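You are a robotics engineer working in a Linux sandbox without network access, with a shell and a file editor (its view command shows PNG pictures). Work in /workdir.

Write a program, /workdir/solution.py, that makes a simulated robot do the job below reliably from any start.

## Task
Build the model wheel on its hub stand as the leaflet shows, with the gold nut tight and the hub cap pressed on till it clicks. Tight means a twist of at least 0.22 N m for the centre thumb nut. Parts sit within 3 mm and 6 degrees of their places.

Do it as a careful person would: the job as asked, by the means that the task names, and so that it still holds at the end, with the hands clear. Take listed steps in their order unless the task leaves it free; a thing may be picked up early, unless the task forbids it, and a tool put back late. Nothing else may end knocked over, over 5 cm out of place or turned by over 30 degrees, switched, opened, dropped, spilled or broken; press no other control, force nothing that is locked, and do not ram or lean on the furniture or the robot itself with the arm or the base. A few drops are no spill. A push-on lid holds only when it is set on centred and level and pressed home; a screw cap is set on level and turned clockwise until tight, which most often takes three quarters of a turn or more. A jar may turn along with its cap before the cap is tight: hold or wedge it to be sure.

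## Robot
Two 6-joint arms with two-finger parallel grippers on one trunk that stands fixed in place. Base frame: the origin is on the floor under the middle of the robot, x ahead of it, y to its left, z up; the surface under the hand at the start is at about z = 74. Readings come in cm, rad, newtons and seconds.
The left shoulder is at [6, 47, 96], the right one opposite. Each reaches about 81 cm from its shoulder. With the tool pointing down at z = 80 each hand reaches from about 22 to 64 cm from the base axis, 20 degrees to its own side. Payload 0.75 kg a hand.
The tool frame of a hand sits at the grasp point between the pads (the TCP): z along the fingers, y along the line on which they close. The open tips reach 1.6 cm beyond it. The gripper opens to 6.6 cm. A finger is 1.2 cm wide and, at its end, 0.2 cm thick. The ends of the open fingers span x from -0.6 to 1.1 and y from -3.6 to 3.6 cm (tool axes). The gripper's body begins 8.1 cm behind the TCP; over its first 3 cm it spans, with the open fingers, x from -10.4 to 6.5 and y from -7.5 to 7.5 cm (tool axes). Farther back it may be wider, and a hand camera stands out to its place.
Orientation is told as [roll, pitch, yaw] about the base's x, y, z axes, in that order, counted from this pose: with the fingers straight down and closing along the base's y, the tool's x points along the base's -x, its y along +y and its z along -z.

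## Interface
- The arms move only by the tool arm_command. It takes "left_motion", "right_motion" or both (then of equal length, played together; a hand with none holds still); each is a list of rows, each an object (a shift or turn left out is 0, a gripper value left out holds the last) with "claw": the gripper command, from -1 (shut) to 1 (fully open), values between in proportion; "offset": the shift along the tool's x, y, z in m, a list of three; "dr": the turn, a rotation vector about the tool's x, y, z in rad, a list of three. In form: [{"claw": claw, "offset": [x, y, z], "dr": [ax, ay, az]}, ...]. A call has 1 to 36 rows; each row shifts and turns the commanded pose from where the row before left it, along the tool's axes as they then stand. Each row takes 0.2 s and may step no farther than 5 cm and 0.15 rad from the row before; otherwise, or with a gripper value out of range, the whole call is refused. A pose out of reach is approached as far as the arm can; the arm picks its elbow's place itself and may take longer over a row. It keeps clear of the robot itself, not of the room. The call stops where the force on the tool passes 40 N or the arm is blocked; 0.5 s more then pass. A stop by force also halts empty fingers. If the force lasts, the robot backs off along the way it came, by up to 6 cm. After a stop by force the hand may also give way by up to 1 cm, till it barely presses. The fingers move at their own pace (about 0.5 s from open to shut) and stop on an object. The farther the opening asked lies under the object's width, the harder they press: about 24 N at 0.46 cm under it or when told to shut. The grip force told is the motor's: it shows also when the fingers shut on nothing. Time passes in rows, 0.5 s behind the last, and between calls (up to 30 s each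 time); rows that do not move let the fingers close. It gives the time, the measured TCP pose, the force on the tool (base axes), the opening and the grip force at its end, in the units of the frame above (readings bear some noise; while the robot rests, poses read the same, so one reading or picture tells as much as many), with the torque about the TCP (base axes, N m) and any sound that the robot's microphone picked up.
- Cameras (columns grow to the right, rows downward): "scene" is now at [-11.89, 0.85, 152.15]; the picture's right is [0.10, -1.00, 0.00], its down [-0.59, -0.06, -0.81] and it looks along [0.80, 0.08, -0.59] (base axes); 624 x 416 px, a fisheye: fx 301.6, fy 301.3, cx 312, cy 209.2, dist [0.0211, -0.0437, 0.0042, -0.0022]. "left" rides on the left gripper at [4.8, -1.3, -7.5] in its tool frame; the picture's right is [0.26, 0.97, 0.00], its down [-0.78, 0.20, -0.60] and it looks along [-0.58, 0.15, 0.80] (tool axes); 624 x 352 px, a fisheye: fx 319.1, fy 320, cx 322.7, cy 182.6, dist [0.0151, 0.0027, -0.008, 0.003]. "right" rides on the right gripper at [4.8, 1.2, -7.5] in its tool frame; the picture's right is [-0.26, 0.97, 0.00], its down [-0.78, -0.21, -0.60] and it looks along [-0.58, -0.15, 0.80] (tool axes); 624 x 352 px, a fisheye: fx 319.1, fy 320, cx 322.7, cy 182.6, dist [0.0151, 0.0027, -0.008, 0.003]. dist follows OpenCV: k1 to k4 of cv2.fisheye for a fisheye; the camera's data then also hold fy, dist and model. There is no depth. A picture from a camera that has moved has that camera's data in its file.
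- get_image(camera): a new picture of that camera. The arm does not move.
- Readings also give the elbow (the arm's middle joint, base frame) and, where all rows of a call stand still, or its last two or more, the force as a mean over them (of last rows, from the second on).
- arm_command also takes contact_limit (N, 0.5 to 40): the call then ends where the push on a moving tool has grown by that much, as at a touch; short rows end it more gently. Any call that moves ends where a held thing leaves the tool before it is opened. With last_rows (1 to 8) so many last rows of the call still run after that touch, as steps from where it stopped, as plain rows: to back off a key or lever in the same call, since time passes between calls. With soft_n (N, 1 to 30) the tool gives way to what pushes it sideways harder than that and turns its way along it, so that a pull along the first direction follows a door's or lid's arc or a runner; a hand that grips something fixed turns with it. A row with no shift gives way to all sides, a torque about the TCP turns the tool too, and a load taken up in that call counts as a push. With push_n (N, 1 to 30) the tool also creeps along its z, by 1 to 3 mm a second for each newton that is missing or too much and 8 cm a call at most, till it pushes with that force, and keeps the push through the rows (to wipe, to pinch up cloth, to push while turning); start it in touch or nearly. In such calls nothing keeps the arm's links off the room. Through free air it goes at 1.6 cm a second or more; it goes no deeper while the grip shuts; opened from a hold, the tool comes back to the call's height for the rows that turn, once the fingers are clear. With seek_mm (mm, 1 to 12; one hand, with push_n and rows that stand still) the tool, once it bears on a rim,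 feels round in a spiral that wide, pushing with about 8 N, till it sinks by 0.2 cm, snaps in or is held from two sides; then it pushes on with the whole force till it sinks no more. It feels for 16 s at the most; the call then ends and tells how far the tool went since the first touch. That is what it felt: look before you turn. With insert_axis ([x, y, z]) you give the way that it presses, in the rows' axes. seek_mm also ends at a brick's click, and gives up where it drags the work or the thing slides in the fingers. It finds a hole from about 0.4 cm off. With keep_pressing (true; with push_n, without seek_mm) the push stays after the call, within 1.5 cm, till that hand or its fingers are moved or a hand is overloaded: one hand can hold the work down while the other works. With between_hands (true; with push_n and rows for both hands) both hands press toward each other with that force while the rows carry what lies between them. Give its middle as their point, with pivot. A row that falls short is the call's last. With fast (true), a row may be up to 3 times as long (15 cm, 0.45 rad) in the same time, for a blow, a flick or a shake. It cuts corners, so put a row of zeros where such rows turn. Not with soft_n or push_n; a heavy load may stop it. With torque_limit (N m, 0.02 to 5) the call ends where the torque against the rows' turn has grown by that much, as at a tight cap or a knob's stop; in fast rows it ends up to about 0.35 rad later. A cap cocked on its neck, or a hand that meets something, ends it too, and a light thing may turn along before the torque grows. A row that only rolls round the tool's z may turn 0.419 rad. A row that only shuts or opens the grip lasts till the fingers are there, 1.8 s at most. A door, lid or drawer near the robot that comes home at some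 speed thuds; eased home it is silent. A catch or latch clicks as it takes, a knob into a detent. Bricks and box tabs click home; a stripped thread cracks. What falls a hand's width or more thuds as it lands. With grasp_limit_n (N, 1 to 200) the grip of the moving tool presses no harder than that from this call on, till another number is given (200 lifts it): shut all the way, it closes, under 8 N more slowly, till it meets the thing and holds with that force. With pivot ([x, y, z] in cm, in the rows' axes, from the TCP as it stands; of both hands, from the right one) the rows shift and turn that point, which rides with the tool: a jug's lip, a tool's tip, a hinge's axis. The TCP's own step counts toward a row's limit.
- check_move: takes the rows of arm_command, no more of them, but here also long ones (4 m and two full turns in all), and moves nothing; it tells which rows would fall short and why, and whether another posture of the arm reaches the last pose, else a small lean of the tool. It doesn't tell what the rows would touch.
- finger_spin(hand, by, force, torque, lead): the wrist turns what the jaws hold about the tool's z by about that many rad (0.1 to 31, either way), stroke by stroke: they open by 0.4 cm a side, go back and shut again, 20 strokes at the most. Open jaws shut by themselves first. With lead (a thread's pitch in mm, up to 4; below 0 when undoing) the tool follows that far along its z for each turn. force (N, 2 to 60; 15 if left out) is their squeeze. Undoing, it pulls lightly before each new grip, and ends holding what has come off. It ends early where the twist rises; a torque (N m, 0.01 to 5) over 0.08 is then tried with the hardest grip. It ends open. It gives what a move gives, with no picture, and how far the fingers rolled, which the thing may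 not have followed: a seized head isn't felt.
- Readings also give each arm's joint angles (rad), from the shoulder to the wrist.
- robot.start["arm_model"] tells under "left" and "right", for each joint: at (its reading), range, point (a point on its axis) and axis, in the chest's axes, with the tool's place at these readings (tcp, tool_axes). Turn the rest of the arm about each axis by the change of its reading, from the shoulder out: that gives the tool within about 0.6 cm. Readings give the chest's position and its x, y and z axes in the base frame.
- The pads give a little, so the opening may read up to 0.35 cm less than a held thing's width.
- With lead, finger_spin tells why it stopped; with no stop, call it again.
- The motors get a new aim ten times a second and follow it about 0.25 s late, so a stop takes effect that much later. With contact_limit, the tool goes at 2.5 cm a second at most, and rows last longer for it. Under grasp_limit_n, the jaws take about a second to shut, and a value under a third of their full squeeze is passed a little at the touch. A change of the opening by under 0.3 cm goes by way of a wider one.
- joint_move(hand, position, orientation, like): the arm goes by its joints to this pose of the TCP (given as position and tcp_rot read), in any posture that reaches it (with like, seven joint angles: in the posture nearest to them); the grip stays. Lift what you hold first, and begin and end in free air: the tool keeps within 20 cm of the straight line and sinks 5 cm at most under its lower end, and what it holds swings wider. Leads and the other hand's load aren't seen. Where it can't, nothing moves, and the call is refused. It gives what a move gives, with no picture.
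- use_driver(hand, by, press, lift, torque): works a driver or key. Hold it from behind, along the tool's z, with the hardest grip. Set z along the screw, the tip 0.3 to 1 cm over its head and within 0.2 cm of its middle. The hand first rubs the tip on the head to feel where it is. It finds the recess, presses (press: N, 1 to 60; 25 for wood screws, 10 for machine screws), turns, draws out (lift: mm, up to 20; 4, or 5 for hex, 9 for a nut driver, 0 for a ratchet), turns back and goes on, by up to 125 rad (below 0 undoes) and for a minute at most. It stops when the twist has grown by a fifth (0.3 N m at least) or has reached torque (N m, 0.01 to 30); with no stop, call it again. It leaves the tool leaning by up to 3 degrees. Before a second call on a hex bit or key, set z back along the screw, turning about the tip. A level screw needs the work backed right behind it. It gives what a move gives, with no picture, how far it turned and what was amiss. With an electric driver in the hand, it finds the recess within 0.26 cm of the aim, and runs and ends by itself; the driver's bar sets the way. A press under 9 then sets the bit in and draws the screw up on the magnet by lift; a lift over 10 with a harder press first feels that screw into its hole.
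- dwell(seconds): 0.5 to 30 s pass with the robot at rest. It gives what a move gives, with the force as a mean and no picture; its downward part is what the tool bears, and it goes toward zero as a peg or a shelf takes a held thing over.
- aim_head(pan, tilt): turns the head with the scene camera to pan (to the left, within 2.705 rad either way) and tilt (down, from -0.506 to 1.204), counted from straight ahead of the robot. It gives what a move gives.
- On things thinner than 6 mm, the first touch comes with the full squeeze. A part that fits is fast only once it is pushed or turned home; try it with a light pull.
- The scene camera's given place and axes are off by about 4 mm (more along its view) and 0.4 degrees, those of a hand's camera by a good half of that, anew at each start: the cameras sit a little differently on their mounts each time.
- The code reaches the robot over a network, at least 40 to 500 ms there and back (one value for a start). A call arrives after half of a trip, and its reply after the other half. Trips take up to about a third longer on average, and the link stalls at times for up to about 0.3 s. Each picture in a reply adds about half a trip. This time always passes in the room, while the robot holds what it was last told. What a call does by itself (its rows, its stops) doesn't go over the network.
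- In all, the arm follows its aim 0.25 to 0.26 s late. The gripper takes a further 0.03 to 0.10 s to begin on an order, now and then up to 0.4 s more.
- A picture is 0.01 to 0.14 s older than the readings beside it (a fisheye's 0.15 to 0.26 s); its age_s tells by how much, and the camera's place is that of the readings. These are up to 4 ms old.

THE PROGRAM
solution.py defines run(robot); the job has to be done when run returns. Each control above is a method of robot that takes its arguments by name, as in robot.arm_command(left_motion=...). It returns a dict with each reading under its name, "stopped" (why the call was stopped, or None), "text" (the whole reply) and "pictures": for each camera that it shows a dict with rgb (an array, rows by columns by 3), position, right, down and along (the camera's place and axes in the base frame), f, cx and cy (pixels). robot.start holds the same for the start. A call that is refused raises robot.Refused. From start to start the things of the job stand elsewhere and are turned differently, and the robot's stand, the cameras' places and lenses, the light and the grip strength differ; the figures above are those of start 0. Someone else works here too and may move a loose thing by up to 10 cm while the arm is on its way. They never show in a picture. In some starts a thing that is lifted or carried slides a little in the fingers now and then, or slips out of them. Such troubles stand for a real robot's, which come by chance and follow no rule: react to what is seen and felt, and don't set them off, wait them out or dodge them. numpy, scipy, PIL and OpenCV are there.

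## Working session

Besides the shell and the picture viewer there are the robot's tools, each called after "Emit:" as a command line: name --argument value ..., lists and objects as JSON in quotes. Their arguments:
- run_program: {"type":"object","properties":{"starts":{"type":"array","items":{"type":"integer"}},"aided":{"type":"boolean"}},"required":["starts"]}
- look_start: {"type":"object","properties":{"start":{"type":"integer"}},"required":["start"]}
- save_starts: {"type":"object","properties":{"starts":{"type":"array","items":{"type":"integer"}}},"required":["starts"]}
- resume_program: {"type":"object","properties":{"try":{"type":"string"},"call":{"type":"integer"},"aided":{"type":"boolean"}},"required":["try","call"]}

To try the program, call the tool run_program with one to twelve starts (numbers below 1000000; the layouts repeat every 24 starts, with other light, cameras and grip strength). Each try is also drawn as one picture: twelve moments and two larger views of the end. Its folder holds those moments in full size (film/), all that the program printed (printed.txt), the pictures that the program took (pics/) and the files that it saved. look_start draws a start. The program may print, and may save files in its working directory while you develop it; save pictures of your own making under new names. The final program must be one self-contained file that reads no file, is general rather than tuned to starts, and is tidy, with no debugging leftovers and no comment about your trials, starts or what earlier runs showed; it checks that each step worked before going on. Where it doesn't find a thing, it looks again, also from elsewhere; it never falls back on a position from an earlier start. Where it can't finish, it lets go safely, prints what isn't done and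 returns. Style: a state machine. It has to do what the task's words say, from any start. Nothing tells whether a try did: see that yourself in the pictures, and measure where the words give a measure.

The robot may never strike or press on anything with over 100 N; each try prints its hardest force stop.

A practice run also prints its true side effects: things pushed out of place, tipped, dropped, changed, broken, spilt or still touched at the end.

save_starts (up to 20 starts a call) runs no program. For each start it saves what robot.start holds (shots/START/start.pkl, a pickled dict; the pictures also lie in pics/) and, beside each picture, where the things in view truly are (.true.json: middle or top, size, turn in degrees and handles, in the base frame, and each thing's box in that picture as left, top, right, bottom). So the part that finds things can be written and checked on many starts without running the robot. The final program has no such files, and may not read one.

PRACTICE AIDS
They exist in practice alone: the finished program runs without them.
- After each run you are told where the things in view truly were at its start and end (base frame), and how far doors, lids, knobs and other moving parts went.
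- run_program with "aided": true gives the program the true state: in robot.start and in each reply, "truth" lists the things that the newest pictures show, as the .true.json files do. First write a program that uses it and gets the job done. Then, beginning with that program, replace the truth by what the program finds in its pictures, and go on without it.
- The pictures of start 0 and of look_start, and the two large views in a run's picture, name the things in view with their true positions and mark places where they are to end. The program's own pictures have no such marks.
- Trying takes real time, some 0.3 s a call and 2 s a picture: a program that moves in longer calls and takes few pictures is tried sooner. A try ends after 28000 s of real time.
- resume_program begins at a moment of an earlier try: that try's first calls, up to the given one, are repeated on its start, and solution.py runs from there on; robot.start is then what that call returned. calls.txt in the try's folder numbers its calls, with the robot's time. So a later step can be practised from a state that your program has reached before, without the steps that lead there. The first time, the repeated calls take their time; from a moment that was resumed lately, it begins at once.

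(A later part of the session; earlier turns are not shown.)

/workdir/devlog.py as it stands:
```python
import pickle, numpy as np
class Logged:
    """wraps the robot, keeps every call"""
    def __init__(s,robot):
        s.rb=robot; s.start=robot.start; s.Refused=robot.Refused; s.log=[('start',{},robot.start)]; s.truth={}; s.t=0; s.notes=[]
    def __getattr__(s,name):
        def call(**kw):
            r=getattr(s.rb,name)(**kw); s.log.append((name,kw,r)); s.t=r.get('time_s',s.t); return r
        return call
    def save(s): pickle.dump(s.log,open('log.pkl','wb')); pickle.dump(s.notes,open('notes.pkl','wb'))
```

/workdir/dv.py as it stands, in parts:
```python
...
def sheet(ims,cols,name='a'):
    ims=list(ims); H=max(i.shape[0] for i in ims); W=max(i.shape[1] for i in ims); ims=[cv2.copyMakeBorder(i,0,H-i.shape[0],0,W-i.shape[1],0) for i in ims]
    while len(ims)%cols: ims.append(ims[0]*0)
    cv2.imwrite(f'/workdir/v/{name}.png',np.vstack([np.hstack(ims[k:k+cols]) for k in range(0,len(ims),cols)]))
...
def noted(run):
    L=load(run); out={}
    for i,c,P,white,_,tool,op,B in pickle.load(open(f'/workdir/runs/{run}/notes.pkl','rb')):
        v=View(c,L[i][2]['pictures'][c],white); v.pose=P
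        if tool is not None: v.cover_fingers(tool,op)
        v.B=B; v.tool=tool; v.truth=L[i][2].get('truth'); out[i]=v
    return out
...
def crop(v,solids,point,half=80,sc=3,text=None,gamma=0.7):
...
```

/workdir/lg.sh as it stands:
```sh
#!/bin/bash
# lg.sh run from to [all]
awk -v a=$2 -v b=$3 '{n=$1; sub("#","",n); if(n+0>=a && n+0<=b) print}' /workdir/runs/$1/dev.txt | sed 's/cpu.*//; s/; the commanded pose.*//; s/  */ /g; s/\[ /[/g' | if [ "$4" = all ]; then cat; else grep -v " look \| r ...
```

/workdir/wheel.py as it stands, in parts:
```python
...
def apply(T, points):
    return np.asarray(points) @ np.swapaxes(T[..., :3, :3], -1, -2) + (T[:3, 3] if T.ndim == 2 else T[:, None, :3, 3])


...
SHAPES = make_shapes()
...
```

```bash
cd /workdir && ./lg.sh 012_start37 325 500 all | cut -c1-160 | awk 'NR<16 || (NR>24 && NR<42) || NR>52'
```

```text
327 589 twist 0.338 turn 6.865 w 3.31
331 593 look nut [41.38 0.35 81.94] seen 0.75 shown 140 tilt 0/0 err [-0.02 -0.25 0.04] dyaw -0 off [0.01 -0.01 0.01] 0 w 4.71 wheel 0.52/960
331 593 tighten nut 6 w 4.71 h 0.01 turn 6.86 
331 593 accept nut 6 nut [41.38 0.35 81.94] seen 0.75 shown 140 tilt 0/0 err [-0.02 -0.25 0.04] dyaw -0 | stand [41.38 0.36 79.41] seen 0.61 shown 25 tilt 0/0 e
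331 593 prepare insert 7 right cost 0.2 final 1 open 2.4 skew 0.00 tilt 0 pitch 0 
334 602 look insert [36. -14.97 76.28] seen 0.90 shown 208 tilt 0/0 err [-0.2 -0.17 0.08] dyaw -0
338 608 pick insert 7 w 0.49 
340 613 look insert [38.48 -3.86 82.9 ] seen 0.86 shown 137 tilt 1/1 err [-0.12 -0.16 0.1 ] dyaw 0 off [-0.09 -0.2 2.51] 1 w 0.49 wheel 0.45/440
340 613 carry insert 7 
342 615 look insert [38.44 -3.66 82.5 ] seen 0.68 shown 139 tilt 0/0 err [-0.16 -0.16 0.1 ] dyaw -0 off [0.04 -0.06 2.11] 0 w 0.49 wheel 0.47/411
347 622 look insert [38.5 -3.28 81.3 ] seen 0.45 shown 140 tilt 1/5 err [-0.2 -0.08 0.1 ] dyaw 1 off [0.4 0.1 0.9] 1 w 0.53 wheel 0.45/425
350 626 look insert [38.23 -3.69 82.34] seen 0.63 shown 134 tilt 0/1 err [-0.17 -0.09 0.14] dyaw 1 off [-0.1 0.08 1.95] 0 w 0.49 wheel 0.50/406
355 632 look insert [38.38 -3.74 81.47] seen 0.61 shown 134 tilt 1/1 err [-0.12 -0.14 0.07] dyaw 0 off [-0.04 -0.09 1.08] 1 w 0.49 wheel 0.46/406
358 636 look insert [38.4 -3.73 82.35] seen 0.63 shown 134 tilt 0/1 err [-0.1 -0.13 0.15] dyaw 1 off [-0.04 -0.09 1.96] 0 w 0.49 wheel 0.47/412
363 643 look insert [38.47 -3.49 81.54] seen 0.67 shown 135 tilt 1/1 err [-0.13 -0.19 0.14] dyaw 1 off [0.2 -0.01 1.14] 0 w 0.49 wheel 0.44/424
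 #404 the right tool went since the first touch: [0.08, 0.24, -0.08]
405 716 look insert [38.67 -3.21 81.31] seen 0.54 shown 137 tilt 1/4 err [-0.13 -0.11 0.01] dyaw 1 off [0.51 -0.06 0.9 ] 1 w 0.52 wheel 0.45/425
405 716 !! fit: the insert doesn't go home
405 716 fit insert 7 
406 717 recover insert 7 
408 720 look insert [39.87 -19.6 76.48] seen 0.74 shown 134 tilt 0/0 err [-0.23 -0.1 -0.02] dyaw 0
408 720 carry insert 7 
413 728 set_down insert 7 
415 729 look insert [40.6 -19.49 76.24] seen 0.93 shown 156 tilt 2/0 err [-0.2 -0.19 0.04] dyaw 0
415 729 rec insert 0.83 flat
415 729 inspect insert 7 insert [40.62 -19.48 76.22] seen 0.92 shown 156 tilt 0/0 err [-0.18 -0.18 0.02] dyaw 0 
415 729 prepare insert 7 right cost 0.2 final 1 open 2.4 skew 0.00 tilt 8 pitch 8 
417 732 look insert [40.62 -19.47 76.23] seen 0.90 shown 213 tilt 0/0 err [-0.18 -0.17 0.03] dyaw 0
421 738 pick insert 7 w 0.49 
423 741 look insert [38.37 -3.72 82.9 ] seen 0.88 shown 144 tilt 1/0 err [-0.13 -0.12 0.1 ] dyaw -0 off [-0.08 -0.16 2.51] 1 w 0.49 wheel 0.51/454
423 741 carry insert 7 
425 743 look insert [38.42 -3.63 82.44] seen 0.75 shown 144 tilt 0/0 err [-0.18 -0.13 0.14] dyaw 0 off [0.03 -0.14 2.04] 1 w 0.49 wheel 0.48/440
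472 805 look insert [38.29 -3.61 82.43] seen 0.81 shown 146 tilt 0/0 err [-0.21 -0.21 0.23] dyaw -0 off [-0.04 -0.02 2.03] 0 w 0.49 wheel 0.51/443
477 811 look insert [38.3 -3.58 81.58] seen 0.71 shown 146 tilt 0/0 err [-0.2 -0.18 0.18] dyaw -0 off [-0. 0.01 1.19] 0 w 0.49 wheel 0.46/435
480 815 look insert [38.6 -3.51 82.68] seen 0.63 shown 143 tilt 1/1 err [-0.2 -0.21 0.18] dyaw -0 off [0.24 -0.2 2.28] 0 w 0.49 wheel 0.50/482
 #484 the right tool went since the first touch: [0.16, 0.3, -0.15]
485 838 look insert [38.86 -3.18 81.46] seen 0.63 shown 140 tilt 1/3 err [-0.14 -0.18 0.16] dyaw 0 off [0.67 -0.25 1.06] 1 w 0.52 wheel 0.47/479
485 838 !! fit: the insert doesn't go home
485 838 fit insert 7 
486 839 recover insert 7 
488 842 look insert [43.17 -17.4 76.41] seen 0.86 shown 142 tilt 1/2 err [-0.23 -0.2 0.11] dyaw -0
488 842 carry insert 7 
493 850 set_down insert 7 
495 852 look insert [34.29 -28.13 76.31] seen 0.88 shown 136 tilt 1/0 err [-0.21 -0.13 0.11] dyaw -0
495 852 rec insert 0.82 flat
495 852 inspect insert 8 insert [34.3 -28.12 76.22] seen 0.86 shown 142 tilt 0/0 err [-0.2 -0.12 0.02] dyaw -0 
495 852 prepare insert 8 right cost 0.3 final 1 open 2.4 skew 0.00 tilt 8 pitch 7 
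497 855 look insert [34.28 -28.11 76.22] seen 0.94 shown 188 tilt 0/0 err [-0.22 -0.11 0.02] dyaw -0
500 860 pick insert 8 w 0.49 
```

```bash
cd /workdir && ./lg.sh 012_start46 0 22 all | cut -c1-160; python3 - <<'EOF'
from dv import *
V=noted('012_start46'); ids=sorted(V)[:5]; print(sorted(V)[:9])
ims=[]
for i in sorted(V)[1:3]+[60]:
    v=V[i]; T=v.B['stand'][1]
    ims+= [crop(v,[],apply(T,[2,-3,1.5]),70,3,str(i)),crop(v,[(SHAPES[k],T) for k,T,_,_ in v.B.values()],apply(T,[2,-3,1.5]),70,3,str(i))]
sheet(ims[::2]+ims[1::2],3)
EOF
```

```text
4 8 search None 
6 15 look stand [45.89 -3.99 79.38] seen 0.74 shown 336 tilt 0/0 err [-0.61 0.51 -0.02] dyaw -51
6 15 rec stand 0.79 flat
8 18 look stand [45.91 -4.19 79.38] seen 0.73 shown 370 tilt 0/0 err [-0.59 0.31 -0.02] dyaw -51
8 18 rec stand 0.77 flat
8 18 inspect stand stand [45.88 -4.19 79.38] seen 0.78 shown 368 tilt 0/0 err [-0.62 0.31 -0.02] dyaw 5 
11 28 look disc [62.36 16.73 75.8 ] seen 0.85 shown 254 tilt 0/0 err [-0.44 0.53 -0.2 ]
11 28 rec disc 0.85 flat
13 32 look disc [62.25 16.71 75.91] seen 0.82 shown 250 tilt 0/0 err [-0.55 0.51 -0.09]
13 32 rec disc 0.84 flat
13 32 inspect disc disc [62.27 16.74 75.98] seen 0.82 shown 253 tilt 0/0 err [-0.53 0.54 -0.02] 
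13 32 prepare disc left cost 0.5 final 1 open 6.6 skew 0.00 tilt 22 pitch 23 
15 37 look disc [62.33 16.78 75.98] seen 0.84 shown 214 tilt 0/0 err [-0.47 0.58 -0.02]
18 43 pick disc w 4.71 
20 46 look disc [45.52 -4.08 84.9 ] seen 0.67 shown 189 tilt 0/0 err [-0.48 0.42 0. ] off [-0.02 -0.45 6.76] 0 w 4.71 wheel 0.68/22
20 46 carry disc 
22 49 look disc [46.2 -3.93 81.83] seen 0.74 shown 176 tilt 0/0 err [-0.6 0.37 -0.07] off [-0.16 0.23 3.68] 0 w 4.71 wheel 0.56/96
[4, 6, 8, 11, 13, 15, 20, 22, 31]
```

View /workdir/v/a.png

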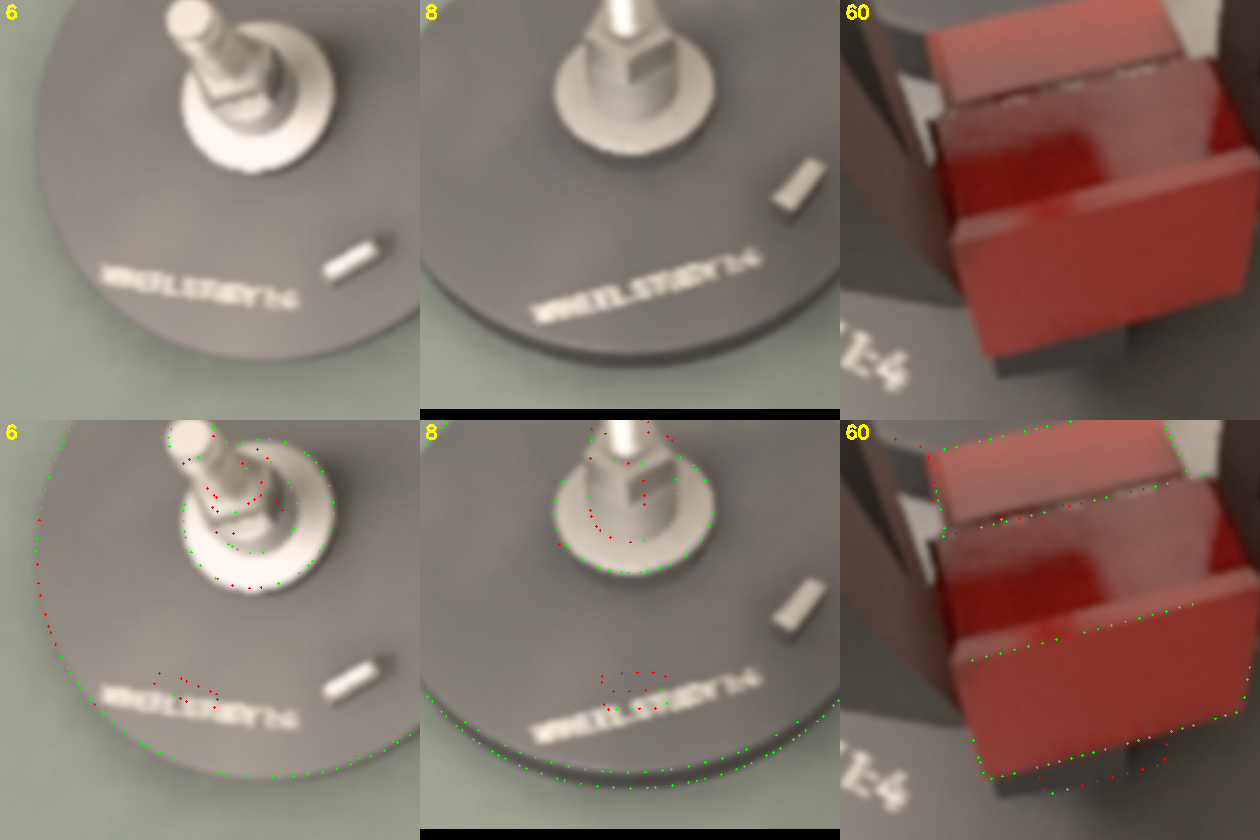

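```bash
cd /workdir; ls; wc -l src/*.py; cat build.sh; cat dev.py; cat solution.py
```

```text
__pycache__
b1.py
b2.py
b3.py
b4.py
b4.sh
b4_010_start6.pkl
b4_010_start8.pkl
b5.py
bench
bench.py
build.sh
d1.py
dev.py
devlog.py
dry.py
dry.txt
dv.py
ed.py
fingercam.pkl
fit1.pkl
fit2.pkl
fits.pkl
fr.pkl
geo.py
lg.sh
lib.py
mask.pkl
mont.py
o1.txt
o2.txt
pics
probe.pkl
replay.py
runs
shots
solution.py
src
src_010b
st.py
start0
t1.py
t10.py
t11.py
t12.py
t13.py
t2.py
t3.py
t4.py
t5.py
t6.py
t7.py
t8.py
t9.py
u1.py
u10.py
u11.py
u2.py
u3.py
u4.py
u5.py
u6.py
u7.py
u8.py
u9.py
v
vis.py
w1.py
w10.py
w11.py
w2.py
w3.py
w4.py
w5.pkl
w5.py
w6.py
w7.py
w8.py
w9.py
wheel.py
wheel010.py
wheel012.py
wheel_new.py
x1.py
x2.py
x3.py
y1.py
y2.py
y3.py
y4.py
   356 src/a_base.py
   239 src/b_vision.py
   265 src/c_world.py
   278 src/d_plan.py
   166 src/e_arm.py
   273 src/f_find.py
   599 src/g_job.py
  2176 total
#!/bin/bash
# joins src/*.py into wheel.py (dev) ; "build.sh final" also makes it solution.py
cd /workdir; first=1; for f in src/[a-z]_*.py; do [ $first = 1 ] || printf '\n\n'; first=0; cat $f; done > wheel.py
if [ "$1" = final ]; then cp wheel.py solution.py; fi
# dev wrapper: logs everything, compares with truth when aided
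from dv import *
from devlog import Logged
import wheel, traceback, builtins
CAP=1150
STD=('left_','right_','time_s','chest','head','left joints','right joints','taken','stops so far')
class Dev(Job):
    def __init__(s,rb):
        super().__init__(rb); s.truth=[]; s.f=open('dev.txt','w'); s.said=0
    def p(s,*a): print('%d %.0f'%(len(s.robot.log)-1,s.robot.t),*a,file=s.f,flush=True)
    def extras(s):
        for i in range(s.said,len(s.robot.log)):
            for l in s.robot.log[i][2].get('text','').split('\n'):
                if i and l.strip() and not l.startswith(STD): print('   #%d'%i,l[:170],file=s.f,flush=True)
        s.said=len(s.robot.log)
    def terr(s,name):
        w=s.world
        if name not in w.bodies: return ''
        b=w.bodies[name]; m=w.middle(name); T=w.pose(name); out='%s %s seen %.2f shown %d tilt %.0f'%(b.kind,m,b.seen,b.shown,np.degrees(angle_between(T[:3,2],UP)))
        c=[t for t in s.truth if KIND.get(t['name'])==b.kind]
        if c:
            t=min(c,key=lambda t:norm(np.array(t['centre'])-m)); per=b.shape.period
            out+='/%.0f err %s'%(t['tilt'],m-t['centre'])+(' dyaw %.0f'%np.degrees(wrap(np.arctan2(T[1,0],T[0,0])-np.radians(t['yaw']),per)) if per else '')
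        return out
    def picture(s,c):
        v=super().picture(c); s.truth=s.robot.log[-1][2].get('truth') or []; s.pend=(len(s.robot.log)-1,c,v); return v
    def note(s):
        i,c,v=s.pend; w=s.world
        s.robot.notes.append((i,c,v.pose,v.white,b'',w.tool(c) if c in HANDS else None,w.openings.get(c),{n:(b.kind,w.pose(n),b.seen,b.shown) for n,b in w.bodies.items()}))
    def look(s,*a):
        v=super().look(*a); s.note(); s.extras(); x=''
        if s.name in s.world.bodies and s.body.kind in SEATS and s.seat.base in s.world.bodies:
            _,o,an=s.misfit(s.name)
            if norm(o[:2])<1.5: x=' off %s %.0f w %.2f wheel %.2f/%d'%(o,np.degrees(an),s.arm.opening,*s.world.agreement('stand'))
        s.p('    look',s.terr(s.name)+x); return v
    def add_missing(s,v):
        old=set(s.world.bodies); super().add_missing(v); s.note()
        for n in set(s.world.bodies)-old:
            if len(old)>2: s.p('    new',s.terr(n))
    def advance(s,state):
        if state.__name__ in('prepare','screw','fit','search','review') :
            d={k:v for k,v in s.__dict__.items() if k not in('f','robot','pend','planner')}
            for a in s.arms.values(): a.robot=None
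            sh={n:b.shape for n,b in s.world.bodies.items()}
            for b in s.world.bodies.values(): b.shape=None
            s.robot.states.append((len(s.robot.log)-1,state.__name__,pickle.dumps(d)))
            for n,b in s.world.bodies.items(): b.shape=sh[n]
            for a in s.arms.values(): a.robot=s.robot
        t=time.process_time(); nxt=super().advance(state); s.extras(); n=state.__name__; x=''
        if n in('prepare','make_way') and nxt==s.pick:
            P=s.plan; T=s.world.pose(s.name)@P.grasp; x='%s cost %.1f final %d open %.1f skew %.2f tilt %.0f pitch %.0f'%(P.hand,P.cost,P.final,P.opening,P.skew,np.degrees(angle_between(T[:3,2],-UP)),np.degrees(angle_between(P.grasp[:3,2],-UP)))
        if n=='inspect': x=s.terr(s.name)
        if n in('take_nut','turn_nut','tighten'): x='w %.2f h %.2f turn %.2f'%(s.arm.opening,s.height,s.hand_turn())
        if n=='screw' and nxt==s.take_nut: x='%s pitch %.0f %.2f..%.2f'%(s.stroke.hand,np.degrees(angle_between(s.stroke.grasp[:3,2],-UP)),s.stroke.first,s.stroke.last)
        if n=='accept': x=s.terr(s.name)+' | '+s.terr('stand')
        if n=='pick': x='w %.2f'%s.arm.opening
        if n not in('choose',): s.p(n,s.name,x,'cpu %.1f'%(time.process_time()-t))
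        return nxt
def restore(job,run,call):
    st=[x for x in pickle.load(open(f'/workdir/runs/{run}/states.pkl','rb')) if x[0]==call][0]
    job.__dict__.update(pickle.loads(st[2])); job.said=0
    for a in job.arms.values(): a.robot=job.robot
    for b in job.world.bodies.values(): b.shape=SHAPES[b.kind]
    if st[1] in('fit','screw'): job.planner=Planner(job.world,job.name,job.open_turns())
    return getattr(job,st[1])
def run(robot,resume=None):
    rb=Logged(robot); rb.states=[]
    if resume: rb.start=load(resume[0])[0][2]
    job=Dev(rb)
    wheel.print=lambda *a: (job.p('!!',*a),builtins.print(*a) if a[0].startswith(('Not','The')) else None)
    rec=wheel.recognise
    def recognise(w,views,name):
        x=rec(w,views,name); job.p('    rec',x.kind,'%.2f'%x.score,'flat' if x.flat else 'tilt %.0f'%np.degrees(angle_between(x.pose[:3,2],UP))); return x
    wheel.recognise=recognise
    res=Arm.resistance
    def resistance(a):
        r=res(a); job.p('    twist %.3f turn %.3f w %.2f'%(r,job.hand_turn(),a.opening)); return r
    Arm.resistance=resistance
    try:
        state=restore(job,*resume) if resume else job.search
        while state:
            state=job.advance(state)
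            if state and (rb.t>CAP or sum(job.setbacks.values())>14): job.p('!! capped'); print('capped'); break
    except Exception as e: job.p(traceback.format_exc()); print('failed',repr(e))
    finally: Arm.resistance=res; wheel.recognise=rec; rb.save(); pickle.dump(rb.states,open('states.pkl','wb'))
import sys; sys.path.insert(0,'/workdir')
from x3 import run
```

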